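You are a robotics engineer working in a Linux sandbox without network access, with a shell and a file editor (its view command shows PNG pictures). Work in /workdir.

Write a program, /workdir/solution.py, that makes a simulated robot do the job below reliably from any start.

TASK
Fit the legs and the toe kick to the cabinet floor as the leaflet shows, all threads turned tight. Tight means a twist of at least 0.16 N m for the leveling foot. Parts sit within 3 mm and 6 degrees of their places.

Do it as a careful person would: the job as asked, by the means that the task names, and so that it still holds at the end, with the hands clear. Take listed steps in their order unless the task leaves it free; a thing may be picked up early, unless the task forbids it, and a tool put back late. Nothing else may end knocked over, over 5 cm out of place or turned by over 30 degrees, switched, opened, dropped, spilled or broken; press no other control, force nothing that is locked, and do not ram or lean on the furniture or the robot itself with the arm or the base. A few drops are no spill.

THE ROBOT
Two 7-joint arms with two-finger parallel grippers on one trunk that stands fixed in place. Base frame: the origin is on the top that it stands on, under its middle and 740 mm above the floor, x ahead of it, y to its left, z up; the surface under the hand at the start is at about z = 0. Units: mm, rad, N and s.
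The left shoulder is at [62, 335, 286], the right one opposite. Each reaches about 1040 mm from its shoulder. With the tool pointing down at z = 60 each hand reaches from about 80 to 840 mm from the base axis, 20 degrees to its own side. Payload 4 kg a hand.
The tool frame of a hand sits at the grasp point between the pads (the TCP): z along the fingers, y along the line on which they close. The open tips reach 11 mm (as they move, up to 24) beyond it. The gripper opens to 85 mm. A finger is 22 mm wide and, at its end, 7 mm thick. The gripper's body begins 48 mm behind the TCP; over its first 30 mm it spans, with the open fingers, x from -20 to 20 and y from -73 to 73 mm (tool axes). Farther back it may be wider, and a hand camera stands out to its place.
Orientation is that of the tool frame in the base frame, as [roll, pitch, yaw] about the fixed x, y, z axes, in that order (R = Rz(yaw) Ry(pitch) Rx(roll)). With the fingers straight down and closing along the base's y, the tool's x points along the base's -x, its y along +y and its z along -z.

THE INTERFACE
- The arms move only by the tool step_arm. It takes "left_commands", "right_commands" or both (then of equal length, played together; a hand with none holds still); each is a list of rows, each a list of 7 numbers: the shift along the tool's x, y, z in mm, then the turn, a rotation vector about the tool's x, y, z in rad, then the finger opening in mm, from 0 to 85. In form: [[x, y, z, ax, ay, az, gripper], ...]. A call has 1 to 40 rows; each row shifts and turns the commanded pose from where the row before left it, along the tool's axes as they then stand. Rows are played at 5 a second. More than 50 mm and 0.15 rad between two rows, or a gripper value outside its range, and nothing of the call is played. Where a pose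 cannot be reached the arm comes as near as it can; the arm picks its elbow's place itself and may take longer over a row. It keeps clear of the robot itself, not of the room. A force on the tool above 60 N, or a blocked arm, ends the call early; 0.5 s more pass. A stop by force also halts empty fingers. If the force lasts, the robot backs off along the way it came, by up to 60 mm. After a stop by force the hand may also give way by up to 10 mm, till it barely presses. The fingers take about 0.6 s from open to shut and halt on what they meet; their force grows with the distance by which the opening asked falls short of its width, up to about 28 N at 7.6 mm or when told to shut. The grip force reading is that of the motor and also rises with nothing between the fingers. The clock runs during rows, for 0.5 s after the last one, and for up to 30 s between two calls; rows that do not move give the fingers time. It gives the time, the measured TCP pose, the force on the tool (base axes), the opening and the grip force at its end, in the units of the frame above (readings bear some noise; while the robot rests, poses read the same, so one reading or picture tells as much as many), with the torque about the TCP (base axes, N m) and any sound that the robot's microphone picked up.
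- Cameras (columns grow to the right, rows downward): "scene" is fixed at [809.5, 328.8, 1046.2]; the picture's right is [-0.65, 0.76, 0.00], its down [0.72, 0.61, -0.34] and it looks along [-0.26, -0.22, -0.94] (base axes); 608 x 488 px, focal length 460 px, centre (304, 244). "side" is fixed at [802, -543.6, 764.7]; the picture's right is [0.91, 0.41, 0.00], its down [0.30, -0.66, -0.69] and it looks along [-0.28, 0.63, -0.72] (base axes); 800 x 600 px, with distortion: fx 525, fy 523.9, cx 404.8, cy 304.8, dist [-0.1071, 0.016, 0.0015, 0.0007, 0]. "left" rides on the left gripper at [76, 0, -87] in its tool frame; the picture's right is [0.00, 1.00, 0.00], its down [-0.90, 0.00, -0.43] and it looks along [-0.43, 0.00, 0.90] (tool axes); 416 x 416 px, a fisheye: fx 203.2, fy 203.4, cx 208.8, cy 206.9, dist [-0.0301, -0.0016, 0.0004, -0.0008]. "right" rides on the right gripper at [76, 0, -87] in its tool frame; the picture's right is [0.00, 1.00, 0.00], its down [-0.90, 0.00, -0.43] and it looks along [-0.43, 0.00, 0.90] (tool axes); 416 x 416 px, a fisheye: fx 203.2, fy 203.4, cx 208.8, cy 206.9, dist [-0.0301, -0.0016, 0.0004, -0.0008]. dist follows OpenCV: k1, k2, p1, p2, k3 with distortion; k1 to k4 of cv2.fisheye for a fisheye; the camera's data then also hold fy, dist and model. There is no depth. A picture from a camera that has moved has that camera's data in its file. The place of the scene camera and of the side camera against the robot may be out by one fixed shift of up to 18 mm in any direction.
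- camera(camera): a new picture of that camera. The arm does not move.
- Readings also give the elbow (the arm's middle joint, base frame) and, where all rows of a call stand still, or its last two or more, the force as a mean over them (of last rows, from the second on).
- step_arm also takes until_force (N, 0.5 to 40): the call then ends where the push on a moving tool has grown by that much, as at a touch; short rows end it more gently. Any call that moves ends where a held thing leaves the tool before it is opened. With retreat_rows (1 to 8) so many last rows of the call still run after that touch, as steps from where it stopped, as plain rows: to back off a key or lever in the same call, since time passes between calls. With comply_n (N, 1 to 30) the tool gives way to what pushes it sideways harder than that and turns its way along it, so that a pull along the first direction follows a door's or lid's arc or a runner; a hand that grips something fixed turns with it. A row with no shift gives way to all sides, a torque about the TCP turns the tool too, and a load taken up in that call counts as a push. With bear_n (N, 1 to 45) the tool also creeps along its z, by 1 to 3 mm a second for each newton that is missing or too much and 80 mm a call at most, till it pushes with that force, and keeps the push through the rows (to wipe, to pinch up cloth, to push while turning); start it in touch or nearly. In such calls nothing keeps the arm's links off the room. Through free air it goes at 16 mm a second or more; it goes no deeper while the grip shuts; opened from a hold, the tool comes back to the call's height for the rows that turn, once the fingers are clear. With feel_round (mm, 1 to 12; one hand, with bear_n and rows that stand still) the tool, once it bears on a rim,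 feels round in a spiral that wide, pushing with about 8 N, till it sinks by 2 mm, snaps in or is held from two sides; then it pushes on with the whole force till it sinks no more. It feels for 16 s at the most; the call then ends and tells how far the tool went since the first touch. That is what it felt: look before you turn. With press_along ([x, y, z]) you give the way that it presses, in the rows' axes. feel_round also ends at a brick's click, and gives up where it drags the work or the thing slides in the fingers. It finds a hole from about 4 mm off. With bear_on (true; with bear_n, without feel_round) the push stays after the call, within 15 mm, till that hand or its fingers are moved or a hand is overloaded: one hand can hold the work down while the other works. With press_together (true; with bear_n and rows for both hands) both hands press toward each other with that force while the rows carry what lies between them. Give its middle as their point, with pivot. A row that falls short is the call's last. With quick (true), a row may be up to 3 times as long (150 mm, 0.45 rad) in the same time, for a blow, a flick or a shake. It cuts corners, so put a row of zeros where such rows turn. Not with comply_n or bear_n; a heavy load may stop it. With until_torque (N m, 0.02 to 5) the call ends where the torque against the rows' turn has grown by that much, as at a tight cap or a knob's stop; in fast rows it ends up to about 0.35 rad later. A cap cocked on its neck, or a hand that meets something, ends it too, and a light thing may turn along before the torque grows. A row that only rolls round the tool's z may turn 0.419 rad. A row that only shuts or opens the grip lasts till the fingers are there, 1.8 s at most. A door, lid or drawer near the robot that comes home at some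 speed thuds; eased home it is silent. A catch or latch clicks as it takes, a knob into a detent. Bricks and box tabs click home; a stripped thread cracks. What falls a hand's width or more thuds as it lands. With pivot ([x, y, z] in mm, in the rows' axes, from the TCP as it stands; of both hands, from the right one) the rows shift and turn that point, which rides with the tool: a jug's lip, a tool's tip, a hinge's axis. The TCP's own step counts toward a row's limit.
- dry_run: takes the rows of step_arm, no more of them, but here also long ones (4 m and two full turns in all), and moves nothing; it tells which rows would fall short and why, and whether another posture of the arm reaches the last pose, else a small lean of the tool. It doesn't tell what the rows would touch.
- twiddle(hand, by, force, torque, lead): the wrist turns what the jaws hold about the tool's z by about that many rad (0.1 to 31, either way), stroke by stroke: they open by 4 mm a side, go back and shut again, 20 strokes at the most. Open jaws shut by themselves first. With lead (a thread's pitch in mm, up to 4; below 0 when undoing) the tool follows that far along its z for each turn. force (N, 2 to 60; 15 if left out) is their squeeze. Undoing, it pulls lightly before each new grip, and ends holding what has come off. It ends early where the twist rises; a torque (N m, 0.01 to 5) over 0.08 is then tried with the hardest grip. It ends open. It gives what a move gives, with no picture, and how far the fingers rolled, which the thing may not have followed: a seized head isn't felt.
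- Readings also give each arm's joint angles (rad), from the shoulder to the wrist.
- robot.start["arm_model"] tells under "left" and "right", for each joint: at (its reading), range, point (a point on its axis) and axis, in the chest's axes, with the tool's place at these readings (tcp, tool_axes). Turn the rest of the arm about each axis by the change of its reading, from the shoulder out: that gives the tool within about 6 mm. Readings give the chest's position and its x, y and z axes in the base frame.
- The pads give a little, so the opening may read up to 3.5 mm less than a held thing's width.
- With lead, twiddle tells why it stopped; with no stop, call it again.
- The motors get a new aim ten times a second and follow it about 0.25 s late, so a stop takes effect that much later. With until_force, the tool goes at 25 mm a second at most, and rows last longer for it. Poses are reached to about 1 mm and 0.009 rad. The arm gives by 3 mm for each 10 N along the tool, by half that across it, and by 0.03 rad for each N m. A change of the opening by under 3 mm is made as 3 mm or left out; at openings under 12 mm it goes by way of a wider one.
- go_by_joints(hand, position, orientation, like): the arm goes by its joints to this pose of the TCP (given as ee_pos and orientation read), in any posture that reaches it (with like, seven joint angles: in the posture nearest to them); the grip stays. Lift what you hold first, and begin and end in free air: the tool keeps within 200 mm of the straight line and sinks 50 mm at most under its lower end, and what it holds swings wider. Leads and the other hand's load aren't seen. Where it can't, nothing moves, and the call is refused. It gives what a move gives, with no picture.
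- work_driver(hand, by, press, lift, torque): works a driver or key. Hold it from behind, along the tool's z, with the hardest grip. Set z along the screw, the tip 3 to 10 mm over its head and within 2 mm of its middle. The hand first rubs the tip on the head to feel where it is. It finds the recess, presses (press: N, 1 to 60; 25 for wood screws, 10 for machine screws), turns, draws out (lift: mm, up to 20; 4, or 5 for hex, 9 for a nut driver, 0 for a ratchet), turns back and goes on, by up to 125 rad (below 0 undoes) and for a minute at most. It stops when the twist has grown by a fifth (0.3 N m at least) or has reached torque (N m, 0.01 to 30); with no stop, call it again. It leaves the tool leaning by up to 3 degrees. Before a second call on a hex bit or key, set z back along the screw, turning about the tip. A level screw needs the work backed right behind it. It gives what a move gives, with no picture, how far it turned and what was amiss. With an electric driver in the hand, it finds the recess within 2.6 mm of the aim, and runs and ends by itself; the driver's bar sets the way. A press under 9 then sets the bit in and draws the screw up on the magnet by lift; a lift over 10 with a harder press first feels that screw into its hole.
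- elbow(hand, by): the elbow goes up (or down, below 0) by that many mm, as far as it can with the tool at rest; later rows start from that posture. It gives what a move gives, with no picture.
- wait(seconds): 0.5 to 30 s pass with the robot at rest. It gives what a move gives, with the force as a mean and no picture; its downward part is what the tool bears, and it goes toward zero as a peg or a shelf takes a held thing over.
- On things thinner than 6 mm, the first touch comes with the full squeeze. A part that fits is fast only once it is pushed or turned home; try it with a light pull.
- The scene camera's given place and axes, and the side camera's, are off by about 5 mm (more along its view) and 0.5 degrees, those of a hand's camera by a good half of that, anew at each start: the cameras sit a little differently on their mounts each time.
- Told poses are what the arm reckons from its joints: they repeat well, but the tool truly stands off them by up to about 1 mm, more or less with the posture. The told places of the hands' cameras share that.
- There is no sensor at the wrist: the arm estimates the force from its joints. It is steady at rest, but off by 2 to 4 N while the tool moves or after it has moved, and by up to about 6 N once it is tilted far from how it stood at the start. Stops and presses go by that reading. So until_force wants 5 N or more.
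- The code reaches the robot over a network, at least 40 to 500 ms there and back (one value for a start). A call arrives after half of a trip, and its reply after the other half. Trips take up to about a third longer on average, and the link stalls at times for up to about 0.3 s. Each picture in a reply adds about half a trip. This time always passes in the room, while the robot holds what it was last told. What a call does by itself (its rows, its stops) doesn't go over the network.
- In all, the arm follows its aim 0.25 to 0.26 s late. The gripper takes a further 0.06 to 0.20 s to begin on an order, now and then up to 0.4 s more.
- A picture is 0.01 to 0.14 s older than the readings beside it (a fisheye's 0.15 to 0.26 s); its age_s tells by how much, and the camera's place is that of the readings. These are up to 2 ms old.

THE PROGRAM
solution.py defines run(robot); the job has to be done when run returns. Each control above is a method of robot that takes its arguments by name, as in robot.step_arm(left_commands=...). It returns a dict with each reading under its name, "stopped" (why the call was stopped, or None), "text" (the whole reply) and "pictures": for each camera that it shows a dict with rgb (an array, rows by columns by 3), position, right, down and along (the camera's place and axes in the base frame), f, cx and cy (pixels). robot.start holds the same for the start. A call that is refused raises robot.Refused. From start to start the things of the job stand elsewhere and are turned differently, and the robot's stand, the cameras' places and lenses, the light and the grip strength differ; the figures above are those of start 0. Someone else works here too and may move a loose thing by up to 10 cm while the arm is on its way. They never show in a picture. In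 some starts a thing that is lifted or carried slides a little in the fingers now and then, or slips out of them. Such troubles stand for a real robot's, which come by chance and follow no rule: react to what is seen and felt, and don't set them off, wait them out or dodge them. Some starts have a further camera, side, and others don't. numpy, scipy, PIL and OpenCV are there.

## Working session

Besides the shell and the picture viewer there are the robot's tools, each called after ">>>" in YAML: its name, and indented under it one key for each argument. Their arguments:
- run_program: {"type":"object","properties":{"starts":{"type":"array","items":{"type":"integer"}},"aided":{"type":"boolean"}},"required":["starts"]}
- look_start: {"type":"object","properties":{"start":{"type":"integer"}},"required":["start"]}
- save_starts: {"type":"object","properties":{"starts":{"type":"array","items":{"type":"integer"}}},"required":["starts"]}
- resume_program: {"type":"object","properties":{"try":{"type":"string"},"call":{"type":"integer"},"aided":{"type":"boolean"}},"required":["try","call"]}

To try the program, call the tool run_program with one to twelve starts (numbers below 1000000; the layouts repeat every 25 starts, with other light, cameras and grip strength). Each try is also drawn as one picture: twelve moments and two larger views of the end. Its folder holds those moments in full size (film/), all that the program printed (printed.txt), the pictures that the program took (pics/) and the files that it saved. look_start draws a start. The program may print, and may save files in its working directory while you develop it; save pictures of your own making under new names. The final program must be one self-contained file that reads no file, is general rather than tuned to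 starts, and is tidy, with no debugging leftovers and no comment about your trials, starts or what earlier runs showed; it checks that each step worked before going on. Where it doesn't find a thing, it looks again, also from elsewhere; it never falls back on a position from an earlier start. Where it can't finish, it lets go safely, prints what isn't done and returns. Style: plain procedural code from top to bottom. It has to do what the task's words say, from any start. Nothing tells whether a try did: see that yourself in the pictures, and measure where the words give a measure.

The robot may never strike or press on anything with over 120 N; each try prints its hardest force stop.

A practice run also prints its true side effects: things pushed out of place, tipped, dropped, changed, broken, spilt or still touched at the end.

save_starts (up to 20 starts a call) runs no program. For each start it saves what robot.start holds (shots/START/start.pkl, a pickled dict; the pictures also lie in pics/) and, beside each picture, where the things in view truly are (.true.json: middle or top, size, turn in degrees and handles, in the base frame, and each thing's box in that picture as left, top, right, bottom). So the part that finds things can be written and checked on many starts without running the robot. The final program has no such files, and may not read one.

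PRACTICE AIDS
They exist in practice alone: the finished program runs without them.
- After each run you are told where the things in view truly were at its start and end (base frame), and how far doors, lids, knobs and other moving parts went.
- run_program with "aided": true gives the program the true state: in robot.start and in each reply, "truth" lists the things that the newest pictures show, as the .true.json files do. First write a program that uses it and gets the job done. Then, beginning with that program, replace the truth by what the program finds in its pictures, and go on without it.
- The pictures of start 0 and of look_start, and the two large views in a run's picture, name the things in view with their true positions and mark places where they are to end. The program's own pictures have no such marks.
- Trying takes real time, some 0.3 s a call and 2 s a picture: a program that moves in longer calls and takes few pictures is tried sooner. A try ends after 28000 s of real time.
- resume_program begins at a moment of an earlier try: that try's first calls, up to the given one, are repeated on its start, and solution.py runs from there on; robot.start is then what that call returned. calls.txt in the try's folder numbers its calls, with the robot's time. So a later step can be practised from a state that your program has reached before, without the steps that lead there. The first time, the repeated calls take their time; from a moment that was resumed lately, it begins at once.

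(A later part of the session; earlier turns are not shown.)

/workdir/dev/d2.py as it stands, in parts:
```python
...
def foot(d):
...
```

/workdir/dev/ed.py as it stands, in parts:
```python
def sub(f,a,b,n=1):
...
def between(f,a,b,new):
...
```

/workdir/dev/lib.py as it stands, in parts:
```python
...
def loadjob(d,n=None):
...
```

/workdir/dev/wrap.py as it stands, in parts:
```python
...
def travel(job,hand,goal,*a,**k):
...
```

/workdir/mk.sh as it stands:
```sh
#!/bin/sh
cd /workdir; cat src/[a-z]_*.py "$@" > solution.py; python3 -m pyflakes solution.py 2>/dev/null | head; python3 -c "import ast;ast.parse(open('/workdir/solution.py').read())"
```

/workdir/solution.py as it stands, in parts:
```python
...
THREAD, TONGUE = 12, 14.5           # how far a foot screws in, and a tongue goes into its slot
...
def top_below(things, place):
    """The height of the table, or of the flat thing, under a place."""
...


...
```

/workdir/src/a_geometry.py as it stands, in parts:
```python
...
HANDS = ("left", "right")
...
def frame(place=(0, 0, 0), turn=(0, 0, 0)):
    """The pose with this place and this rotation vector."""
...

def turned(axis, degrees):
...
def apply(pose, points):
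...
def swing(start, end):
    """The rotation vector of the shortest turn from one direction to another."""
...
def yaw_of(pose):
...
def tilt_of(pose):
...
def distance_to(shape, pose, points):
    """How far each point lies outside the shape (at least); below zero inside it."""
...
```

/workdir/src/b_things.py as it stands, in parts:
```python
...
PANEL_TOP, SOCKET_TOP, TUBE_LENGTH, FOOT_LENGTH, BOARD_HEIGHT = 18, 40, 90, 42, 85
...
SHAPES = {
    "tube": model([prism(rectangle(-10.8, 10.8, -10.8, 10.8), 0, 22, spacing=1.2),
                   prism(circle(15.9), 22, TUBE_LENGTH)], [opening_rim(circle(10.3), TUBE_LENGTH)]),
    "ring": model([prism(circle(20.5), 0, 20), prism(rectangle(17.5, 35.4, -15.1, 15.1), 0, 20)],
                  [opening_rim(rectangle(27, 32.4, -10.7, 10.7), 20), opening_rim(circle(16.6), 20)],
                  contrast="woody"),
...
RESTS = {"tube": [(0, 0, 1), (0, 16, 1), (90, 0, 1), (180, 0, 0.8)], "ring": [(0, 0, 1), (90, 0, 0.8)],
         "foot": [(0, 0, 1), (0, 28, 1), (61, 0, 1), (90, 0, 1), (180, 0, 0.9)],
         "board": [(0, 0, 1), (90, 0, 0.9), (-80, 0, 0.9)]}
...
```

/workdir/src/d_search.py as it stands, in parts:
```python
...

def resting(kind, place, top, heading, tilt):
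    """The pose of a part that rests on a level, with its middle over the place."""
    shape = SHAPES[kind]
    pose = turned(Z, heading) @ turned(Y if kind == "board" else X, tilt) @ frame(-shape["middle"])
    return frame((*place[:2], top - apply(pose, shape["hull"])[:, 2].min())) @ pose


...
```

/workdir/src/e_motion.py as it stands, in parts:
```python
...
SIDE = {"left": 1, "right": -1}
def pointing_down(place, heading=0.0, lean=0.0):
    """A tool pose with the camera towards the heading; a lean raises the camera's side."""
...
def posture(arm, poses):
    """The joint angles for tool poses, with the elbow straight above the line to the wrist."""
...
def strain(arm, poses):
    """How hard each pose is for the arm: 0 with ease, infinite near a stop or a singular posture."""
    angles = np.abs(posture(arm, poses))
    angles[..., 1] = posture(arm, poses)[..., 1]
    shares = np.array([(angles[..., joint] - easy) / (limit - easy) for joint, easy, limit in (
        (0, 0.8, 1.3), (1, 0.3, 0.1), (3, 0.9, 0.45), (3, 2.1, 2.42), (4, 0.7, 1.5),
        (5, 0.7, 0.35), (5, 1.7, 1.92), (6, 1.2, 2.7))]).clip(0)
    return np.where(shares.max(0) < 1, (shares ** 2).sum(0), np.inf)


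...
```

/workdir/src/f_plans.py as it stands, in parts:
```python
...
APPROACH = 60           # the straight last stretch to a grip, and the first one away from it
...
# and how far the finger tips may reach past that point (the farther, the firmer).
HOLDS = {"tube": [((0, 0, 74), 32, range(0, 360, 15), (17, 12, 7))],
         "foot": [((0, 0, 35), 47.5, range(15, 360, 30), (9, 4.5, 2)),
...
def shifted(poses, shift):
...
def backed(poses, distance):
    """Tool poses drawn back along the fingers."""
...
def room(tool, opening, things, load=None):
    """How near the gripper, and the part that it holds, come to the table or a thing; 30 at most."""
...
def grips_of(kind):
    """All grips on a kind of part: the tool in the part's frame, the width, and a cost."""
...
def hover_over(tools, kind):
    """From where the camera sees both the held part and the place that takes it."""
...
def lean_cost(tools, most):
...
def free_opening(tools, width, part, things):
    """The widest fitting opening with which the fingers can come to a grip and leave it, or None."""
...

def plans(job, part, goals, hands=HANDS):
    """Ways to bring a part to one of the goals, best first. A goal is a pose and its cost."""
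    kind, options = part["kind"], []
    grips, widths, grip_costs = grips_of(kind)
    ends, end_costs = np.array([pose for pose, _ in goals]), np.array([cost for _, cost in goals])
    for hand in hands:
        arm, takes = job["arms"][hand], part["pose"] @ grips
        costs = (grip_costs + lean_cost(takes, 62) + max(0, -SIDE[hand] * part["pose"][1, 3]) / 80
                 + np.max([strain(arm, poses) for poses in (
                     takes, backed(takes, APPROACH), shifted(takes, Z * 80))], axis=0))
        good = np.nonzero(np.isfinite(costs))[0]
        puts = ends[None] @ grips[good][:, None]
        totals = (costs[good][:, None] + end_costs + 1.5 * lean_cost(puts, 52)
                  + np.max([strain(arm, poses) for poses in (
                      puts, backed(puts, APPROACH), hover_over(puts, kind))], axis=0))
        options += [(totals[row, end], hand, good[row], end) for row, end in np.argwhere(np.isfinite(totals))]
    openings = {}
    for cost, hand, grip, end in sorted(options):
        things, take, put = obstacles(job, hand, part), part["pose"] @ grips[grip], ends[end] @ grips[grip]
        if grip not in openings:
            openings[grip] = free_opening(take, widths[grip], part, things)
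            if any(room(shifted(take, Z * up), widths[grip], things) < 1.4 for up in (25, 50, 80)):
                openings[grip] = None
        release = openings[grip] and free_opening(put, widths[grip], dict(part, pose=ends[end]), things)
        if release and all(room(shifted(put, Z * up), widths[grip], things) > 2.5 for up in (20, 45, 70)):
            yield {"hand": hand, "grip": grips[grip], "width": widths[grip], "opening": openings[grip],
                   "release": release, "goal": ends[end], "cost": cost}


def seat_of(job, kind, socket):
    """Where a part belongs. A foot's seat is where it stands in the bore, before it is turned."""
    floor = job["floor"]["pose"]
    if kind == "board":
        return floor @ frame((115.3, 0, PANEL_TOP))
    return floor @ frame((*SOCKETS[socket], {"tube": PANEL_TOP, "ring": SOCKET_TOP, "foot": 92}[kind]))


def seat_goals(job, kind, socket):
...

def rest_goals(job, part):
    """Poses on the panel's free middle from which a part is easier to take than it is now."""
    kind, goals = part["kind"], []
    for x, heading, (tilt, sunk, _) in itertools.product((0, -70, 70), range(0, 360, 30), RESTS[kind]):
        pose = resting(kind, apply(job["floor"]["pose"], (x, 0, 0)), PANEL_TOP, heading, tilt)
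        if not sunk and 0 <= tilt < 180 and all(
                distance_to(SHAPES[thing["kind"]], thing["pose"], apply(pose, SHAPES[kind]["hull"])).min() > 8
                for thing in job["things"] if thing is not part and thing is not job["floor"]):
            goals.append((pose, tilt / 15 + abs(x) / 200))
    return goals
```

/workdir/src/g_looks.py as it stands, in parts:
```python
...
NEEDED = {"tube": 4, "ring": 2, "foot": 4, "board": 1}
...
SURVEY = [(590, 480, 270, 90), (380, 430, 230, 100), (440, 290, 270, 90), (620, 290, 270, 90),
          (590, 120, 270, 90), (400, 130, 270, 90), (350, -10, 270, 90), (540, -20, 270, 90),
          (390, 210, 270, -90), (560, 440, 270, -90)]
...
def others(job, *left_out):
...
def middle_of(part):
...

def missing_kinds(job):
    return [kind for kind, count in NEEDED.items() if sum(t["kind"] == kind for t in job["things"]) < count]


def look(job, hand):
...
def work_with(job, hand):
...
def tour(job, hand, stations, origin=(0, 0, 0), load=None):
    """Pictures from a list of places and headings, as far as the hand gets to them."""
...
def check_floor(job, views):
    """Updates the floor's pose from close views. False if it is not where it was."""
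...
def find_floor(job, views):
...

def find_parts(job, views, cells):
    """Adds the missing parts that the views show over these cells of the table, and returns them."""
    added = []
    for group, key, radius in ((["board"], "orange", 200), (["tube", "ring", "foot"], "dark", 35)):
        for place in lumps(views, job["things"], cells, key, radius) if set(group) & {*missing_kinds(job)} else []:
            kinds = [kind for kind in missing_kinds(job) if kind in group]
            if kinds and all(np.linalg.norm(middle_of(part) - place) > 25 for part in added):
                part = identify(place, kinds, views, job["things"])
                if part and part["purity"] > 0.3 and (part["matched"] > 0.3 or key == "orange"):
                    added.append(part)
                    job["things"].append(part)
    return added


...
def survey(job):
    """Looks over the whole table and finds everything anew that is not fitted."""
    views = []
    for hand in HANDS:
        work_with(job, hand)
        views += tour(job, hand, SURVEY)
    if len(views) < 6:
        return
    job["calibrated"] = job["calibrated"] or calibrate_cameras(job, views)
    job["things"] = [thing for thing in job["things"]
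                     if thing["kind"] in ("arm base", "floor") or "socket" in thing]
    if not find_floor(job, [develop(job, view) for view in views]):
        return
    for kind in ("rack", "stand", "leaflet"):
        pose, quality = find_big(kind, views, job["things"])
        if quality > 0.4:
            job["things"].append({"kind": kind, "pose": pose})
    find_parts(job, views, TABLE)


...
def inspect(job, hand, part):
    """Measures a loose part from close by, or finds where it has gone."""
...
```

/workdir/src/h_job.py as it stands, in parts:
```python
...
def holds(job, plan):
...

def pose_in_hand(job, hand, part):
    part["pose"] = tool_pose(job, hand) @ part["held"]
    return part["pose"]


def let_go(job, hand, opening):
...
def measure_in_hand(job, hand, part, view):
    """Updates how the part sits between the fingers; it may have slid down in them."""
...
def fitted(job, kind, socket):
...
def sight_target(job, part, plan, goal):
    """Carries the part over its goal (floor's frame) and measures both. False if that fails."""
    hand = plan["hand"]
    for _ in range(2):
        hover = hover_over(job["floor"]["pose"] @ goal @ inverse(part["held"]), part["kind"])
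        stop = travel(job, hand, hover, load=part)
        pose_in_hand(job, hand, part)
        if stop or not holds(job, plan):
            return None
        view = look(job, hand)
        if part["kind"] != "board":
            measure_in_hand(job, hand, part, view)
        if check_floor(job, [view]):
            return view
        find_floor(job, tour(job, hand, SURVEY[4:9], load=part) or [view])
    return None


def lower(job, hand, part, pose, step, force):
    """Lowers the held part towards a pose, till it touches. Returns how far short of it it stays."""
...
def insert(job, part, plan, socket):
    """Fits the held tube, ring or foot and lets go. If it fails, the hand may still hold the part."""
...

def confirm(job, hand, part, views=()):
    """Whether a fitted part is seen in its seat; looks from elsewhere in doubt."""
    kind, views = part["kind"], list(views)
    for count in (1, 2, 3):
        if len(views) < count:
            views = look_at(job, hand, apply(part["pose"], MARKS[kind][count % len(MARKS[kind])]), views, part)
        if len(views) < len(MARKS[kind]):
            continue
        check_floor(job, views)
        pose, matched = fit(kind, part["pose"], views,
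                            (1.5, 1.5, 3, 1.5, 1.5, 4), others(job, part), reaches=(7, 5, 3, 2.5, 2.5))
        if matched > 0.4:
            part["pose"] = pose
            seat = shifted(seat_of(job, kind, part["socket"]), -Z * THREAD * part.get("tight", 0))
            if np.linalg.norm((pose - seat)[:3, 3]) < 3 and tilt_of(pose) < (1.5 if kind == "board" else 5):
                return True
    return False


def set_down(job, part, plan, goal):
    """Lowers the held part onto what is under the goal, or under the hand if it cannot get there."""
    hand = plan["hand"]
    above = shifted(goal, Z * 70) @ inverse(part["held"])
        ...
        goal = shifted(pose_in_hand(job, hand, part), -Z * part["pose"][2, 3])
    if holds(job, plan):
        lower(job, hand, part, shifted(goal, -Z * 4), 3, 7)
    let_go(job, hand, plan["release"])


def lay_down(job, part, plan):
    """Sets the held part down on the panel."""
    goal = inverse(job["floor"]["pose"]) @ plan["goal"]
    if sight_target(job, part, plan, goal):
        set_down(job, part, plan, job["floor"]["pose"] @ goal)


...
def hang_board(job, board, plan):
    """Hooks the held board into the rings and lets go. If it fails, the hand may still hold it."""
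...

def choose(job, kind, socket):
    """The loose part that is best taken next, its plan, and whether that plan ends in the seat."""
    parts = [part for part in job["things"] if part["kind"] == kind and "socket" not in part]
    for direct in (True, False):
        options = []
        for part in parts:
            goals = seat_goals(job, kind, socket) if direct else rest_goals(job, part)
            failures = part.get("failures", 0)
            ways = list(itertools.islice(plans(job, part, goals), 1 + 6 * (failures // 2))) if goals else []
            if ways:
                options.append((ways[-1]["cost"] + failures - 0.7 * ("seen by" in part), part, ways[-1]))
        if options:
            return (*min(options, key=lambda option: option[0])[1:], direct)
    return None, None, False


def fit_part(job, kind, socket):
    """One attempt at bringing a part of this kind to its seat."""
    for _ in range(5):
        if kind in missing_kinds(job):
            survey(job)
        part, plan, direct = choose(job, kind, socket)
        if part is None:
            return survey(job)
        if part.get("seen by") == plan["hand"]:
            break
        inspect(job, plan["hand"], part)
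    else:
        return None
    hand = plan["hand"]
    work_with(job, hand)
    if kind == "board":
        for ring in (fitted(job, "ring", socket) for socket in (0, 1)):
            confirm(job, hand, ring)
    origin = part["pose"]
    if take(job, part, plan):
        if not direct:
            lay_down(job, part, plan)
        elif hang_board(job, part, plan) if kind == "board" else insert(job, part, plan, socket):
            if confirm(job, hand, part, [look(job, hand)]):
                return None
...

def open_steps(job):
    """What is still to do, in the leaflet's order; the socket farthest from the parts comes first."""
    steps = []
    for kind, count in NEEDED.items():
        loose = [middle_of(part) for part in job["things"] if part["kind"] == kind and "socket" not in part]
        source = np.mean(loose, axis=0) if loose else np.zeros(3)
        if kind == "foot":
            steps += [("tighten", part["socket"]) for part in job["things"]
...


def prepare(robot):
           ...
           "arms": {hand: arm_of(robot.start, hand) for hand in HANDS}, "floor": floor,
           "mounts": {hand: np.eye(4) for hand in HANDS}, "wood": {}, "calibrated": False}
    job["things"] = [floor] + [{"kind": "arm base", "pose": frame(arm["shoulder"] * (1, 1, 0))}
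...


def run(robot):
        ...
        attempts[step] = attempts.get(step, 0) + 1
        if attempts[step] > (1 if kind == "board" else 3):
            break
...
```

```bash
cd /workdir/dev; cat > t14.py <<'E'
from lib import *
job=loadjob('017_start26',193)
arm=job['arms']['right']; print(arm['range'].T)
print([(t['kind'],t['pose'][:2,3].round(),round(yaw_of(t['pose']))) for t in job['things'] if t['kind'] not in('tube','foot','ring')])
# lying tube take: strain by place and heading of the top
for lean in (45,60):
  print('lean',lean)
  for x in (300,400,500,600):
    for y in (0,-150,-300,-450):
      out=''
      for hd in range(0,360,30):
        d=np.array([np.cos(np.radians(hd)),np.sin(np.radians(hd)),0])
        best=np.inf
        for cam in (0,180):
            T=pointing_down(np.array([x,y,16])+29*d,hd+cam,0)
            z=-(d*np.sin(np.radians(lean))+Z*np.cos(np.radians(lean)))
            T[:3,:3]=frame(turn=swing(-Z,z))[:3,:3]@T[:3,:3]
            if cam==0: continue
            best=min(best,max(strain(arm,P) for P in (T,backed(T,60),shifted(T,Z*80))))
        out+=' %4.1f'%best if np.isfinite(best) else '    .'
      print(x,'%4d'%y,out)
E
python3 t14.py; grep -h "left the tool" ../runs/*/log.txt | cut -c1-150 | head -20
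```

```text
[[-3.05 -2.2  -3.05  0.03 -3.05 -2.04 -3.05]
 [ 3.05  2.2   3.05  2.53  3.05  2.04  3.05]]
[('floor', array([497., -44.]), 1), ('arm base', array([ 60., 330.]), 0), ('arm base', array([  60., -330.]), 0), ('rack', array([500., 307.]), 0), ('stand', array([ 511., -321.]), 180), ('leaflet', array([201., -52.]), -1), ('board', array([390., 297.]), 0)]
lean 45
300    0     .    .    .    .    .    .    .    .    .    .    .    .
300 -150     .    .    .    .    .    .    .    .    .    .    .    .
300 -300     .    .    .    .    .    .    .    .    .    .    .    .
300 -450     .    .    .    .    .    .    .    .    .    .    .    .
400    0     .    .    .    .  1.6    .    .    .    .    .  1.0  0.8
400 -150     .    .    .    .    .    .    .    .    .    .    .    .
400 -300     .    .    .    .    .    .    .    .    .    .    .    .
400 -450     .    .    .    .    .    .    .    .    .    .    .    .
500    0     .    .    .    .  1.0  1.4    .    .    .  1.7  0.7  2.1
500 -150     .    .    .  0.9  1.0    .    .    .    .    .  0.8  1.5
500 -300     .    .  1.0  0.9    .    .    .    .    .  1.0  1.0    .
500 -450     .    .  0.9  1.1    .    .    .    .  1.1  0.9    .    .
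600    0     .    .    .    .  1.0  0.9    .    .    .  0.9  0.6    .
600 -150     .    .    .  1.8  0.7    .    .    .    .  0.8  0.7    .
600 -300     .    .    .  0.7  1.2    .    .    .  1.5  0.7    .    .
600 -450     .    .  0.9  0.7    .    .    .    .  0.8  0.6    .    .
lean 60
300    0     .    .    .    .    .    .    .    .    .    .    .    .
300 -150     .    .    .    .    .    .    .    .    .    .    .    .
300 -300     .    .    .    .    .    .    .    .    .    .    .    .
300 -450     .    .    .    .    .    .    .    .    .    .    .    .
400    0     .    .    .    .    .    .    .    .    .    .    .  0.9
400 -150     .    .    .    .    .    .    .    .    .    .    .    .
400 -300     .    .    .    .    .    .    .    .    .    .    .    .
400 -450     .    .    .    .    .    .    .    .    .    .    .    .
500    0     .    .    .    .  1.5    .    .    .    .    .  0.9    .
500 -150     .    .    .  1.9    .    .    .    .    .    .  0.9    .
500 -300     .    .    .    .    .    .    .    .    .    .  1.6    .
500 -450     .    .  0.9    .    .    .    .    .    .  0.9    .    .
600    0     .    .    .    .    .  1.6    .    .    .  1.5    .    .
600 -150     .    .    .    .  0.9    .    .    .    .  1.1    .    .
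600 -300     .    .    .  0.8    .    .    .    .    .  0.8    .    .
600 -450     .    .    .  1.0    .    .    .    .  1.1    .    .    .
[ 235.0 #79]       * go_by_joints right {} p [597.2  67.7 222.2] F [-1.3 -0.4 -1.4] w 0.0 dt3.6 heard: thud stopped (right hand): the held thing left 
[ 235.0 #79]     TRAVEL FAILED right (585.7 88.3 154.5|y163.2 t179.9) stopped (right hand): the held thing left the tool; the commanded pose is now th
[ 258.5 #111]       * go_by_joints right {} p [ 645.  -186.2  245.1] F [-0.1  5.  -1.2] w 0.0 dt2.7 heard: thud stopped (right hand): the held thing l
[ 258.5 #111]     TRAVEL FAILED right (566.5 32.8 155.0|y65.7 t179.7) stopped (right hand): the held thing left the tool; the commanded pose is now th
[ 675.4 #302]       * go_by_joints left {} p [483.    0.2 215.8] F [-0.4 -4.1  1.6] w 0.0 dt2.4 heard: thud stopped (left hand): the held thing left t
[ 675.4 #302]     TRAVEL FAILED left (419.4 -115.4 195.5|y110.2 t179.9) stopped (left hand): the held thing left the tool; the commanded pose is now t
```

```bash
cd /workdir/dev; python3 - <<'E'
from ed import *
sub('/workdir/src/e_motion.py','(4, 0.7, 1.5),','(4, 0.5, 2.8),')
E
python3 t14.py | tail -34; cat ed.py
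```

```text
lean 45
300    0     .    .    .    .    .    .    .    .    .    .    .    .
300 -150     .    .    .    .    .    .    .    .    .    .    .    .
300 -300     .    .    .    .    .    .    .    .    .    .    .    .
300 -450     .    .    .    .    .    .    .    .    .    .    .    .
400    0     .    .    .    .  1.6    .    .    .    .    .  1.0  0.8
400 -150     .    .    .    .    .    .    .    .    .    .    .    .
400 -300     .    .    .    .    .    .    .    .    .    .    .    .
400 -450     .    .    .    .    .    .    .    .    .    .    .    .
500    0     .    .    .    .  1.0  1.4    .    .    .  1.7  0.7  2.1
500 -150     .    .    .  0.9  1.0    .    .    .    .    .  0.8  1.5
500 -300     .    .  1.0  0.9    .    .    .    .    .  1.0  1.0    .
500 -450     .    .  0.9  1.1    .    .    .    .  1.1  0.9    .    .
600    0     .    .    .    .  1.0  0.9    .    .    .  0.9  0.6    .
600 -150     .    .    .  1.8  0.7    .    .    .    .  0.8  0.7    .
600 -300     .    .    .  0.7  1.2    .    .    .  1.5  0.7    .    .
600 -450     .    .  0.9  0.7    .    .    .    .  0.8  0.6    .    .
lean 60
300    0     .    .    .    .    .    .    .    .    .    .    .    .
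300 -150     .    .    .    .    .    .    .    .    .    .    .    .
300 -300     .    .    .    .    .    .    .    .    .    .    .    .
300 -450     .    .    .    .    .    .    .    .    .    .    .    .
400    0     .    .    .    .    .    .    .    .    .    .    .  0.9
400 -150     .    .    .    .    .    .    .    .    .    .    .    .
400 -300     .    .    .    .    .    .    .    .    .    .    .    .
400 -450     .    .    .    .    .    .    .    .    .    .    .    .
500    0     .    .    .    .  1.5    .    .    .    .    .  0.9    .
500 -150     .    .    .  1.9    .    .    .    .    .    .  0.9    .
500 -300     .    .    .    .    .    .    .    .    .    .  1.6    .
500 -450     .    .  0.9    .    .    .    .    .    .  0.9    .    .
600    0     .    .    .    .    .  1.6    .    .    .  1.5    .    .
600 -150     .    .    .    .  0.9    .    .    .    .  1.1    .    .
600 -300     .    .    .  0.8    .    .    .    .    .  0.8    .    .
600 -450     .    .    .  1.0    .    .    .    .  1.1    .    .    .
def sub(f,a,b,n=1):
    f='/workdir/src/'+f; s=open(f).read(); assert s.count(a)==n,(f,a,s.count(a)); open(f,'w').write(s.replace(a,b))
def between(f,a,b,new):
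    f='/workdir/src/'+f; s=open(f).read(); assert s.count(a)==1,(f,a,s.count(a)); i=s.index(a); j=s.index(b,i+1) if b else len(s); open(f,'w').write(s[:i]+new+s[j:])Traceback (most recent call last):
  File "<stdin>", line 2, in <module>
  File "/workdir/dev/ed.py", line 2, in sub
    f='/workdir/src/'+f; s=open(f).read(); assert s.count(a)==n,(f,a,s.count(a)); open(f,'w').write(s.replace(a,b))
                           ~~~~^^^
FileNotFoundError: [Errno 2] No such file or directory: '/workdir/src//workdir/src/e_motion.py'
```

```bash
cd /workdir/dev; python3 - <<'E'
from ed import *
sub('e_motion.py','(4, 0.7, 1.5),','(4, 0.5, 2.8),')
E
python3 t14.py | tail -34 | head -17
```

```text
lean 45
300    0     .    .    .    .    .    .    .    .    .    .    .    .
300 -150     .    .    .    .    .    .    .    .    .    .    .    .
300 -300     .    .    .    .    .    .    .    .    .    .    .    .
300 -450     .    .    .    .    .    .    .    .    .    .    .    .
400    0     .    .    .    .  1.6    .    .    .    .    .  1.0  0.8
400 -150     .    .    .    .    .    .    .    .    .    .    .    .
400 -300     .    .    .    .    .    .    .    .    .    .    .    .
400 -450     .    .    .    .    .    .    .    .    .    .    .    .
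500    0     .    .    .    .  1.0  1.3    .    .    .  1.1  0.7  2.1
500 -150     .    .    .  0.9  0.9    .    .    .    .    .  0.8  1.5
500 -300     .    .  1.0  0.9    .    .    .    .    .  1.0  1.0    .
500 -450     .    .  0.9  1.0    .    .    .    .  1.0  0.9    .    .
600    0     .    .    .    .  1.0  0.7    .    .    .  0.6  0.6    .
600 -150     .    .    .  1.8  0.6  1.1    .    .    .  0.7  0.7    .
600 -300     .    .    .  0.7  0.9    .    .    .  1.0  0.7    .    .
600 -450     .    .  0.9  0.7    .    .    .    .  0.7  0.6    .    .
```

```bash
cd /workdir/dev; cat > t15.py <<'E'
from lib import *
job=loadjob('017_start26',193)
arm=job['arms']['right']
for x,y in ((500,0),(570,-44),(430,-44),(600,-300)):
      for hd in range(0,360,30):
        lean=45
        d=np.array([np.cos(np.radians(hd)),np.sin(np.radians(hd)),0])
        T=pointing_down(np.array([x,y,34])+29*d,hd+180,0)
        z=-(d*np.sin(np.radians(lean))+Z*np.cos(np.radians(lean)))
        T[:3,:3]=frame(turn=swing(-Z,z))[:3,:3]@T[:3,:3]
        print(x,y,'%3d'%hd,posture(arm,T),posture(arm,backed(T,60))[[0,1,3,5]],[round(float(strain(arm,P)),1) for P in (T,backed(T,60),shifted(T,Z*80))])
E
python3 t15.py
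```

```text
500 0   0 [ 0.45  1.61 -0.    0.   -0.39  2.22  2.57] [0.42 1.56 0.   2.28] [inf, inf, inf]
500 0  30 [ 0.61  1.61 -0.    0.   -0.08  2.31  3.03] [0.6  1.56 0.   2.36] [inf, inf, inf]
500 0  60 [ 0.77  1.61 -0.    0.    0.26  2.28 -2.77] [0.78 1.56 0.   2.33] [inf, inf, inf]
500 0  90 [ 0.92  1.49  0.    0.3   0.49  1.98 -2.44] [0.95 1.56 0.   2.2 ] [inf, inf, inf]
500 0 120 [ 1.04  1.16  0.    1.09  0.67  1.39 -2.39] [1.1  1.15 0.97 1.53] [0.9, 0.9, 0.8]
500 0 150 [ 1.11  0.97  0.    1.64  1.06  0.94 -2.47] [1.19 0.89 1.63 1.03] [1.2, 1.3, 1.0]
500 0 180 [ 1.04  0.86  0.    2.08  1.9   0.7  -2.87] [1.14 0.73 2.15 0.71] [inf, inf, 1.3]
500 0 210 [0.74 0.84 0.   2.33 2.93 0.81 3.13] [0.78 0.69 2.46 0.8 ] [inf, inf, inf]
500 0 240 [ 0.35  0.84  0.    2.23 -2.39  0.73  3.07] [0.26 0.7  2.33 0.71] [inf, inf, inf]
500 0 270 [ 0.18  0.91  0.    1.86 -1.37  0.79  2.6 ] [0.09 0.8  1.88 0.85] [1.0, 0.9, 0.7]
500 0 300 [ 0.2   1.07  0.    1.36 -0.81  1.18  2.4 ] [0.13 1.02 1.29 1.29] [0.7, 0.6, 0.5]
500 0 330 [ 0.3   1.31  0.    0.74 -0.55  1.68  2.42] [0.26 1.36 0.47 1.88] [0.8, 2.2, 0.9]
570 -44   0 [ 0.36  1.61 -0.    0.   -0.33  2.26  2.67] [0.34 1.56 0.   2.31] [inf, inf, inf]
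570 -44  30 [ 0.51  1.61 -0.    0.    0.01  2.32 -3.13] [0.52 1.56 0.   2.37] [inf, inf, inf]
570 -44  60 [ 0.67  1.61 -0.    0.    0.34  2.25 -2.65] [0.69 1.56 0.   2.3 ] [inf, inf, inf]
570 -44  90 [ 0.81  1.62 -0.    0.    0.59  2.07 -2.24] [0.85 1.56 0.   2.14] [inf, inf, inf]
570 -44 120 [ 0.91  1.17  0.    1.08  0.74  1.33 -2.31] [0.97 1.14 0.99 1.46] [0.6, 0.6, 0.5]
570 -44 150 [ 0.95  0.97  0.    1.64  1.17  0.87 -2.42] [1.03 0.88 1.66 0.94] [0.8, 0.9, 0.6]
570 -44 180 [ 0.83  0.86  0.    2.06  2.11  0.65 -2.87] [0.92 0.73 2.15 0.65] [inf, inf, 1.3]
570 -44 210 [ 0.5   0.84  0.    2.23 -3.12  0.71  3.14] [0.5  0.7  2.37 0.71] [inf, inf, inf]
570 -44 240 [ 0.18  0.87  0.    2.04 -2.06  0.65  2.85] [0.09 0.73 2.13 0.66] [inf, inf, 1.2]
570 -44 270 [ 0.07  0.98  0.    1.62 -1.14  0.89  2.41] [-0.01  0.89  1.63  0.96] [0.7, 0.6, 0.5]
570 -44 300 [ 0.11  1.18  0.    1.05 -0.72  1.36  2.31] [0.05 1.16 0.95 1.49] [0.6, 0.5, 0.5]
570 -44 330 [ 0.22  1.62 -0.    0.   -0.58  2.08  2.25] [0.18 1.56 0.   2.15] [inf, inf, inf]
430 -44   0 [ 0.43  1.29  0.    0.78 -0.31  1.8   2.75] [0.41 1.38 0.42 2.07] [inf, inf, inf]
430 -44  30 [ 0.61  1.41  0.    0.48 -0.07  2.03  3.05] [0.61 1.56 0.   2.37] [inf, inf, inf]
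430 -44  60 [ 0.79  1.37  0.    0.59  0.19  1.95 -2.89] [0.81 1.56 0.   2.34] [inf, inf, inf]
430 -44  90 [ 0.96  1.21  0.    0.98  0.42  1.63 -2.66] [1.   1.24 0.75 1.83] [1.1, 1.5, 1.0]
430 -44 120 [ 1.11  1.04  0.    1.43  0.67  1.26 -2.57] [1.17 1.   1.33 1.39] [1.2, 1.3, 1.1]
430 -44 150 [ 1.21  0.9   0.    1.89  1.1   0.9  -2.69] [1.3  0.81 1.86 0.99] [1.7, inf, 1.5]
430 -44 180 [1.17 0.84 0.   2.31 1.98 0.79 3.13] [1.3  0.7  2.36 0.77] [inf, inf, inf]
430 -44 210 [0.81 0.89 0.   2.58 2.92 1.11 3.04] [0.87 0.76 2.72 1.11] [inf, inf, inf]
430 -44 240 [ 0.28  0.86  0.    2.48 -2.49  0.94 -2.97] [0.15 0.7  2.58 0.88] [inf, inf, inf]
430 -44 270 [ 0.1   0.85  0.    2.11 -1.5   0.78  2.89] [-0.01  0.74  2.12  0.83] [inf, inf, 1.0]
430 -44 300 [ 0.14  0.96  0.    1.67 -0.85  1.06  2.59] [0.07 0.9  1.61 1.18] [0.9, 0.8, 0.7]
430 -44 330 [ 0.27  1.12  0.    1.21 -0.53  1.44  2.59] [0.22 1.11 1.06 1.6 ] [0.9, 0.8, 0.8]
600 -300   0 [ 0.04  1.61 -0.    0.   -0.04  2.31  3.09] [0.04 1.56 0.   2.37] [inf, inf, inf]
600 -300  30 [ 0.2   1.61 -0.    0.    0.3   2.27 -2.72] [0.22 1.56 0.   2.32] [inf, inf, inf]
600 -300  60 [ 0.35  1.38  0.    0.55  0.49  1.83 -2.47] [0.39 1.56 0.   2.18] [1.7, inf, inf]
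600 -300  90 [ 0.48  1.12  0.    1.21  0.71  1.32 -2.41] [0.54 1.09 1.11 1.45] [0.7, 0.6, 0.6]
600 -300 120 [ 0.53  0.94  0.    1.73  1.14  0.89 -2.52] [0.62 0.86 1.73 0.97] [0.9, 0.7, 0.6]
600 -300 150 [ 0.44  0.85  0.    2.15  2.05  0.71 -2.96] [0.55 0.72 2.23 0.71] [inf, inf, 1.3]
600 -300 180 [0.1  0.84 0.   2.36 3.05 0.85 3.13] [0.12 0.69 2.5  0.84] [inf, inf, inf]
600 -300 210 [-0.28  0.84  0.    2.22 -2.28  0.73  3.06] [-0.38  0.7   2.32  0.71] [inf, inf, inf]
600 -300 240 [-0.42  0.91  0.    1.83 -1.29  0.82  2.59] [-0.51  0.82  1.84  0.89] [1.0, 0.8, 0.7]
600 -300 270 [-0.38  1.08  0.    1.33 -0.77  1.22  2.41] [-0.45  1.03  1.25  1.34] [0.7, 0.6, 0.6]
600 -300 300 [-0.27  1.32  0.    0.71 -0.52  1.71  2.45] [-0.31  1.38  0.41  1.94] [0.9, inf, 1.1]
600 -300 330 [-0.12  1.61 -0.    0.   -0.36  2.24  2.62] [-0.14  1.56  0.    2.3 ] [inf, inf, inf]
```

```bash
cd /workdir/dev; python3 - <<'E'
from ed import *
sub('e_motion.py','(4, 0.5, 2.8),','(4, 0.7, 1.5),')
sub('e_motion.py','''    angles = np.abs(posture(arm, poses))
    angles[..., 1] = posture(arm, poses)[..., 1]
''','''    angles = posture(arm, poses)
    angles[..., [0, 4, 6]] = np.abs(angles[..., [0, 4, 6]])
''')
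sub('d_search.py','''def resting(kind, place, top, heading, tilt):
    """The pose of a part that rests on a level, with its middle over the place."""
    shape = SHAPES[kind]
    pose = turned(Z, heading) @ turned(Y if kind == "board" else X, tilt) @ frame(-shape["middle"])
''','''def resting(kind, place, top, heading, tilt, roll=0):
    """The pose of a part that rests on a level, with its middle over the place."""
    shape = SHAPES[kind]
    pose = (turned(Z, heading) @ turned(Y if kind == "board" else X, tilt) @ turned(Z, roll)
            @ frame(-shape["middle"]))
''')
between('f_plans.py','def plans(job, part, goals','def seat_of','''def plans(job, part, goals, start=None):
    """Ways to bring a part from its place, or a start, to one of the goals, best first.

    A goal is a pose and its cost.
    """
    kind, things, options = part["kind"], others(job, part), []
    start = part["pose"] if start is None else start
    grips, widths, grip_costs = grips_of(kind)
    ends, end_costs = np.array([pose for pose, _ in goals]), np.array([cost for _, cost in goals])
    take_costs = grip_costs + lean_cost(start @ grips, 62)
    upright = np.nonzero(np.isfinite(take_costs))[0]
    put_costs = end_costs + 1.5 * lean_cost(ends[None] @ grips[upright][:, None], 52)
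    for hand, arm in job["arms"].items():
        takes = start @ grips[upright]
        costs = take_costs[upright] + max(0, -SIDE[hand] * start[1, 3]) / 80 + np.max(
            [strain(arm, poses) for poses in (takes, backed(takes, APPROACH), shifted(takes, Z * 80))], axis=0)
        rows, columns = np.nonzero(np.isfinite(costs[:, None] + put_costs))
        puts = ends[columns] @ grips[upright[rows]]
        totals = costs[rows] + put_costs[rows, columns] + np.max(
            [strain(arm, poses) for poses in (puts, backed(puts, APPROACH), hover_over(puts, kind))], axis=0)
        options += [(totals[index], hand, upright[rows[index]], columns[index])
                    for index in np.nonzero(np.isfinite(totals))[0]]
    openings = {}
    for cost, hand, grip, end in sorted(options):
        take, put, width = start @ grips[grip], ends[end] @ grips[grip], widths[grip]
        if grip not in openings:
            openings[grip] = free_opening(take, width, dict(part, pose=start), things)
            if openings[grip] and any(room(shifted(take, Z * up), width, things) < 1.4 for up in (25, 50, 80)):
                openings[grip] = None
        release = openings[grip] and free_opening(put, width, dict(part, pose=ends[end]), things)
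        if release and all(room(shifted(put, Z * up), width, things) > 2.5 for up in (20, 45, 70)):
            yield {"hand": hand, "grip": grips[grip], "width": width, "opening": openings[grip],
                   "release": release, "goal": ends[end], "cost": cost}


''')
between('f_plans.py','def rest_goals',None,'''def rest_goals(job, part, tilt, onward):
    """Free places to set a part down with this tilt, from which it can go on to an onward goal."""
    kind, goals = part["kind"], []
    places = [apply(job["floor"]["pose"], (x, 0, PANEL_TOP)) for x in (0, -70, 70)]
    roll = 0
    if tilt % 180:
        places += [(x, y, 0) for x in (440, 520, 600) for y in range(-480, 481, 80)]
        roll = np.degrees(np.arctan2(*part["pose"][2, :2]))
    for place, heading in itertools.product(places, range(0, 360, 30)):
        pose = resting(kind, place, place[2], heading, tilt, roll)
        points = apply(pose, SHAPES[kind]["edges"][:, 0])
        if all(distance_to(SHAPES[thing["kind"]], thing["pose"], points).min() > 12
               for thing in others(job, part) if not (place[2] and thing is job["floor"])):
            goals += [(pose, plan["cost"]) for plan in itertools.islice(plans(job, part, onward, pose), 1)]
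    return goals


def stages(job, part, socket):
    """Goals for a part: first its seat, then the rests that lie ever more steps from the seat."""
    goals = onward = seat_goals(job, part["kind"], socket)
    for tilt in sorted({tilt for tilt, _, _ in RESTS[part["kind"]]}):
        yield goals
        goals = rest_goals(job, part, tilt, onward)
        onward = onward + sorted(goals, key=lambda goal: goal[1])[:36]
    yield goals
''')
E
cat > t16.py <<'E'
from lib import *
def lean(P): return round(180-tilt_of(P))
def solve_part(job,p,socket):
    out=''
    for step in range(5):
        t=time.time(); pl=None
        for lvl,goals in enumerate(stages(job,p,socket)):
            pl=next(plans(job,p,goals),None) if goals else None
            if pl: break
        if not pl: return out+' NONE %ds'%(time.time()-t)
        out+=' [L%d %s %d>%d c%.1f t%d@%d,%d %ds]'%(lvl,pl['hand'][0],lean(p['pose']@pl['grip']),lean(pl['goal']@pl['grip']),pl['cost'],tilt_of(pl['goal']),*pl['goal'][:2,3],time.time()-t)
        if lvl==0: return out
        p['pose']=frame(rng.normal(0,3,3)*(1,1,0))@frame(pl['goal'][:3,3],Z*rng.normal(0,.05))@frame(-pl['goal'][:3,3])@pl['goal']@turned(Z,rng.normal(0,7))
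    return out+' LOOP'
rng=np.random.default_rng(0)
if __name__=='__main__':
  job=loadjob('017_start26',193)
  p=[t for t in job['things'] if t['kind']=='tube' and 'socket' not in t and abs(t['pose'][1,3])<50][0]
  print([(t['kind'],t.get('socket')) for t in job['things'] if t['kind']=='tube'])
  for hd in range(0,360,45):
    p['pose']=resting('tube',job['floor']['pose'][:3,3],18,hd,90,rng.uniform(0,90))
    print(hd,solve_part(job,p,3),flush=True)
E
python3 t16.py
```

```text
[('tube', 2), ('tube', 0), ('tube', None), ('tube', None)]
0  [L0 r 45>45 c6.6 t0@426,-150 0s]
45  NONE 8s
90  [L2 r 4>4 c6.4 t90@544,-4 7s] [L0 r 45>45 c6.1 t0@426,-150 0s]
135  [L2 r 4>4 c6.5 t90@544,-4 8s] [L0 r 45>45 c6.0 t0@426,-150 0s]
180  NONE 8s
225  [L2 r 1>1 c6.3 t90@544,-4 7s] [L0 r 45>45 c5.9 t0@426,-150 0s]
270  [L2 r 4>4 c6.3 t90@544,-4 7s] NONE 8s
315  [L0 l 60>30 c7.2 t0@426,-150 0s]
```

```bash
cd /workdir/dev; cat > t17.py <<'E'
from t16 import *
job=loadjob('017_start26',193)
p=[t for t in job['things'] if t['kind']=='tube' and 'socket' not in t and abs(t['pose'][1,3])<50][0]
print([(t['kind'],t['pose'][:3,3].round()) for t in job['things']])
p['pose']=resting('tube',job['floor']['pose'][:3,3],18,180,90,10)
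L=list(stages(job,p,3))
for g in L: print(len(g))
for P,c in L[2]: print(apply(P,(0,0,45)).round(),round(np.degrees(np.arctan2(P[1,2],P[0,2]))),round(c,1),end='; ')
grips,widths,gc=grips_of('tube'); takes=p['pose']@grips; things=others(job,p)
for h in HANDS:
    arm=job['arms'][h]
    c=gc+lean_cost(takes,62)+np.max([strain(arm, poses) for poses in (takes, backed(takes, APPROACH), shifted(takes, Z * 80))], axis=0)
    print('\n',h,np.isfinite(c).sum())
    for i in np.argsort(c)[:12]: print(round(c[i],1),lean(takes[i]),takes[i][:3,0].round(1),round(room(takes[i],32,things),1),free_opening(takes[i],32,p,things),[round(room(shifted(takes[i], Z * up), 32, things)) for up in (25, 50, 80)])
E
python3 t17.py
```

```text
[('floor', array([497., -44.,  -0.])), ('arm base', array([ 60., 330.,   0.])), ('arm base', array([  60., -330.,    0.])), ('rack', array([500., 307.,   0.])), ('stand', array([ 511., -321.,   -0.])), ('leaflet', array([201., -52.,   0.])), ('board', array([390., 297.,  32.])), ('foot', array([528., 470.,   1.])), ('tube', array([422.,  60.,  17.])), ('tube', array([567.,  62.,  17.])), ('foot', array([661., 210.,   4.])), ('tube', array([494.,   1.,  33.])), ('ring', array([506., 392.,  34.])), ('ring', array([590., 392.,  35.])), ('foot', array([516., 306.,   6.])), ('foot', array([337., 251.,   7.])), ('tube', array([ 631., -234.,   18.]))]
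4
36
0
0

 left 135
0.1 5 [-0. -1. -0.] -3.1 None [22, 30, 30]
0.3 10 [-0. -1.  0.] -5.0 None [20, 30, 30]
0.3 5 [-0. -1. -0.] 1.8 56 [27, 30, 30]
0.4 10 [-0. -1.  0.] -0.1 None [25, 30, 30]
0.5 5 [-0. -1. -0.] 6.8 56 [30, 30, 30]
0.5 16 [ 0.  -1.  -0.3] -5.2 None [20, 30, 30]
0.6 18 [ 0.  -1.   0.3] -6.9 None [18, 27, 30]
0.6 18 [-0.  -1.  -0.3] -6.9 None [18, 30, 30]
0.6 10 [-0. -1.  0.] 4.9 56 [30, 30, 30]
0.7 16 [ 0.  -1.  -0.3] -0.4 None [25, 30, 30]
0.7 10 [-0.  1.  0.] -5.0 None [20, 30, 30]
0.7 5 [ 0.  1. -0.] -3.1 None [22, 30, 30]

 right 143
0.1 5 [ 0.  1. -0.] -3.1 None [22, 30, 30]
0.3 10 [-0.  1.  0.] -5.0 None [20, 30, 30]
0.3 5 [ 0.  1. -0.] 1.8 56 [27, 30, 30]
0.4 10 [-0.  1.  0.] -0.1 None [25, 30, 30]
0.5 16 [ 0.   1.  -0.3] -5.2 None [19, 27, 30]
0.5 5 [ 0.  1. -0.] 6.8 56 [30, 30, 30]
0.6 18 [-0.   1.  -0.3] -6.9 None [18, 27, 30]
0.6 18 [0.  1.  0.3] -6.9 None [18, 30, 30]
0.6 10 [-0.  1.  0.] 4.9 56 [30, 30, 30]
0.6 10 [-0. -1.  0.] -5.0 None [20, 30, 30]
0.7 16 [ 0.   1.  -0.3] -0.4 None [19, 28, 30]
0.7 5 [-0. -1. -0.] -3.1 None [22, 30, 30]
```

```bash
cd /workdir/dev; python3 - <<'E'
from ed import *
sub('f_plans.py','range(0, 360, 15), (17, 12, 7))]','range(0, 360, 15), (17, 12, 7, 3))]')
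sub('f_plans.py','for x in (440, 520, 600) for y in range(-480, 481, 80)]','for x in (440, 500, 560, 620) for y in range(-510, 511, 60)]')
E
python3 t17.py | head -7 | cut -c1-1500 | tail -5; python3 t16.py
```

```text
36
46
18
[497. -44.  34.] -90 6.5; [497. -44.  34.] -60 6.0; [497. -44.  34.] -30 6.3; [497. -44.  34.] -150 7.0; [497. -44.  34.] -120 6.8; [427. -45.  34.] -90 6.7; [427. -45.  34.] -60 6.2; [427. -45.  34.] -30 6.2; [427. -45.  34.] 30 8.0; [427. -45.  34.] -120 7.1; [567. -43.  34.] -90 6.2; [567. -43.  34.] -60 6.0; [567. -43.  34.] -150 6.6; [567. -43.  34.] -120 6.6; [ 440. -510.   16.] -90 6.2; [ 440. -510.   16.] -60 6.6; [ 440. -510.   16.] 30 6.6; [ 440. -510.   16.] 60 6.2; [ 440. -510.   16.] 90 6.5; [ 440. -510.   16.] -150 7.1; [ 440. -510.   16.] -120 6.4; [440. 510.  16.] 60 6.9; [440. 510.  16.] 90 6.1; [440. 510.  16.] 120 6.3; [440. 510.  16.] 150 6.9; [ 500. -510.   16.] -90 6.2; [ 500. -510.   16.] 30 6.7; [ 500. -510.   16.] 60 6.1; [ 500. -510.   16.] 90 6.2; [ 500. -510.   16.] 150 13.9; [ 500. -510.   16.] -150 6.9; [ 500. -510.   16.] -120 6.3; [ 560. -510.   16.] -90 6.2; [ 560. -510.   16.] 60 6.2; [ 560. -510.   16.] 90 6.1; [ 560. -510.   16.] 120 7.3; [ 560. -510.   16.] -150 6.8; [ 560. -510.   16.] -120 6.1; [ 620. -510.   16.] -90 6.7; [ 620. -510.   16.] 60 6.4; [ 620. -510.   16.] 90 5.9; [ 620. -510.   16.] 120 6.8; [ 620. -510.   16.] -150 6.8; [ 620. -510.   16.] -120 6.0; [620. 510.  16.] 120 5.9; [620. 510.  16.] 150 6.5; 
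 left 180
[('tube', 2), ('tube', 0), ('tube', None), ('tube', None)]
0  [L0 r 45>45 c6.6 t0@426,-150 0s]
45  [L0 r 45>45 c6.1 t0@426,-150 0s]
90  [L2 r 4>4 c6.4 t90@477,-548 11s] [L0 r 46>45 c6.2 t0@426,-150 0s]
135  [L2 r 4>4 c6.4 t90@537,-548 11s] [L0 r 45>45 c6.2 t0@426,-150 0s]
180  [L2 r 6>6 c6.6 t90@477,-548 11s] [L0 r 45>45 c6.3 t0@426,-150 0s]
225  [L2 r 3>3 c6.3 t90@642,-471 12s] [L0 r 46>45 c5.9 t0@426,-150 0s]
270  [L2 r 0>0 c6.2 t90@642,-471 12s] [L0 r 45>45 c6.0 t0@426,-150 0s]
315  [L0 l 60>30 c6.9 t0@426,-150 0s]
```

```bash
cd /workdir/dev; python3 - <<'E'
from ed import *
sub('f_plans.py','''            goals += [(pose, plan["cost"]) for plan in itertools.islice(plans(job, part, onward, pose), 1)]
''','''            goals += [(pose, plan["cost"] + 0.6 * (not place[2]))
                      for plan in itertools.islice(plans(job, part, onward, pose), 1)]
''')
sub('f_plans.py','''    for tilt in sorted({tilt for tilt, _, _ in RESTS[part["kind"]]}):
''','''    for tilt in sorted({tilt for tilt, _, _ in RESTS[part["kind"]] if part["kind"] != "board"}):
''')
# looking
sub('g_looks.py','''def find_parts(job, views, cells):''','''def follow_floor(job, hand, view, load=None):
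    """Checks the floor in a close view. If it is not there, finds it anew and returns False."""
    if check_floor(job, [view]):
        return True
    find_floor(job, tour(job, hand, SURVEY[2:9], load=load) or [view])
    return False


def find_parts(job, views, cells):''')
sub('g_looks.py','''    views = []
    for hand in HANDS:
        work_with(job, hand)
        views += tour(job, hand, SURVEY)
''','''    views, aside = [], job["random"].uniform(-30, 30, 3) * job["calibrated"]
    for hand in HANDS:
        work_with(job, hand)
        views += tour(job, hand, SURVEY, aside)
''')
sub('g_looks.py','''def missing_kinds(job):''','''def loose(job, kind):
    return [part for part in job["things"] if part["kind"] == kind and "socket" not in part]


def missing_kinds(job):''')
sub('h_job.py','''        if check_floor(job, [view]):
            return view
        find_floor(job, tour(job, hand, SURVEY[4:9], load=part) or [view])
''','''        if follow_floor(job, hand, view, part):
            return view
''')
sub('h_job.py','''    view = look(job, hand)
    check_floor(job, [view])
    foot["pose"], matched''','''    view = look(job, hand)
    if not follow_floor(job, hand, view):
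        return
    foot["pose"], matched''')
sub('h_job.py','''def pose_in_hand(job, hand, part):''','''def loaded(job, hand):
    """Whether the fingers are shut on anything."""
    return job["opening"][hand] == 0 and job["last"][hand + "_grip_width"] > 4


def pose_in_hand(job, hand, part):''')
sub('h_job.py','''    if holds(job, plan):
        lower(job, hand, part, shifted(goal, -Z * 4), 3, 7)
    let_go(job, hand, plan["release"])


def lay_down(job, part, plan):
    """Sets the held part down on the panel."""
    goal = inverse(job["floor"]["pose"]) @ plan["goal"]
    if sight_target(job, part, plan, goal):
        set_down(job, part, plan, job["floor"]["pose"] @ goal)
''','''    if loaded(job, hand):
        lower(job, hand, part, shifted(goal, -Z * 4), 3, 7)
    let_go(job, hand, plan["release"])


def lay_down(job, part, plan):
    """Sets the held part down at the plan's goal, from where it is easier to take."""
    hand = plan["hand"]
    stop = travel(job, hand, shifted(plan["goal"], Z * 70) @ inverse(part["held"]), load=part)
    pose_in_hand(job, hand, part)
    if stop or not holds(job, plan):
        return False
    measure_in_hand(job, hand, part, look(job, hand))
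    set_down(job, part, plan, plan["goal"])
    return True
''')
between('h_job.py','def choose(job','def open_steps','''def choose(job, kind, socket):
    """The loose part that is best taken next, its plan, and whether that plan ends in the seat.

    A part that lies on the floor panel comes first, as it may be in the way.
    """
    astray = [part for part in loose(job, kind) if top_below([job["floor"]], middle_of(part))]
    for parts in (astray, [part for part in loose(job, kind) if not top_below([job["floor"]], middle_of(part))]):
        for stage, goal_lists in enumerate(zip(*(stages(job, part, socket) for part in parts))):
            options = []
            for part, goals in zip(parts, goal_lists):
                failures = part.get("failures", 0)
                ways = list(itertools.islice(plans(job, part, goals), 1 + 6 * (failures // 2))) if goals else []
                if ways:
                    options.append((ways[-1]["cost"] + failures - 0.7 * ("seen by" in part), part, ways[-1]))
            if options:
                return (*min(options, key=lambda option: option[0])[1:], stage == 0)
    return None, None, False


def fit_part(job, kind, socket):
    """One attempt at bringing a part of this kind to its seat, or nearer to it."""
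    if kind in missing_kinds(job):
        survey(job)
    for _ in range(4):
        part, plan, direct = choose(job, kind, socket)
        if part is None:
            return None if kind in missing_kinds(job) else survey(job)
        if part.get("seen by") == plan["hand"]:
            break
        inspect(job, plan["hand"], part)
    else:
        return None
    hand, origin = plan["hand"], part["pose"]
    work_with(job, hand)
    if kind == "board":
        for ring in (fitted(job, "ring", socket) for socket in (0, 1)):
            confirm(job, hand, ring)
    if take(job, part, plan):
        if not direct:
            if lay_down(job, part, plan):
                return inspect(job, hand, part)
        elif hang_board(job, part, plan) if kind == "board" else insert(job, part, plan, socket):
            if confirm(job, hand, part, [look(job, hand)]):
                return None
            del part["socket"]
    if loaded(job, hand):
        set_down(job, part, plan, origin)
    elif job["opening"][hand] == 0:
        let_go(job, hand, plan["release"])
    part["failures"] = part.get("failures", 0) + 1
    return inspect(job, hand, part)


def recheck(job):
    """Looks again at the fitted parts that are in doubt, and takes note of parts that fell into a seat."""
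    for part in [part for part in job["things"] if part.pop("doubted", False)]:
        hand = "left" if part["pose"][1, 3] > 0 else "right"
        work_with(job, hand)
        part["rechecked"] = confirm(job, hand, part)
        if not part["rechecked"] and "tight" not in part:
            del part["socket"]
            inspect(job, hand, part)
    for kind, count in NEEDED.items():
        for part, socket in itertools.product(loose(job, kind), range(count)):
            if in_seat(job, part, socket) and not fitted(job, kind, socket):
                part["socket"] = socket


''')
sub('h_job.py','''            part["pose"] = pose
            seat = shifted(seat_of(job, kind, part["socket"]), -Z * THREAD * part.get("tight", 0))
            if np.linalg.norm((pose - seat)[:3, 3]) < 3 and tilt_of(pose) < (1.5 if kind == "board" else 5):
                return True
''','''            part["pose"] = pose
            if in_seat(job, part, part["socket"]):
                return True
''')
sub('h_job.py','''def confirm(job, hand''','''def in_seat(job, part, socket):
    kind = part["kind"]
    offset = inverse(seat_of(job, kind, socket)) @ shifted(part["pose"], Z * THREAD * part.get("tight", 0))
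    return (np.linalg.norm(offset[:3, 3]) < 3 and tilt_of(offset) < (1.5 if kind == "board" else 5)
            and (kind in ("tube", "foot") or abs(yaw_of(offset)) < 6))


def confirm(job, hand''')
sub('h_job.py','''        loose = [middle_of(part) for part in job["things"] if part["kind"] == kind and "socket" not in part]
        source = np.mean(loose, axis=0) if loose else np.zeros(3)
''','''        source = np.mean([middle_of(part) for part in loose(job, kind)] or [np.zeros(3)], axis=0)
''')
sub('h_job.py','''"wood": {}, "calibrated": False}''','''"wood": {}, "calibrated": False,
           "random": np.random.default_rng(0)}''')
sub('h_job.py','''(1 if kind == "board" else 3)''','''(2 if kind == "board" else 6)''')
E
cd ..; ./mk.sh dev/wrap.py; python3 -c "import solution"; grep -n "def lay_down" -A12 solution.py | head -3
```

```text
1348:def lay_down(job, part, plan):
1349-    """Sets the held part down at the plan's goal, from where it is easier to take."""
1350-    hand = plan["hand"]
```

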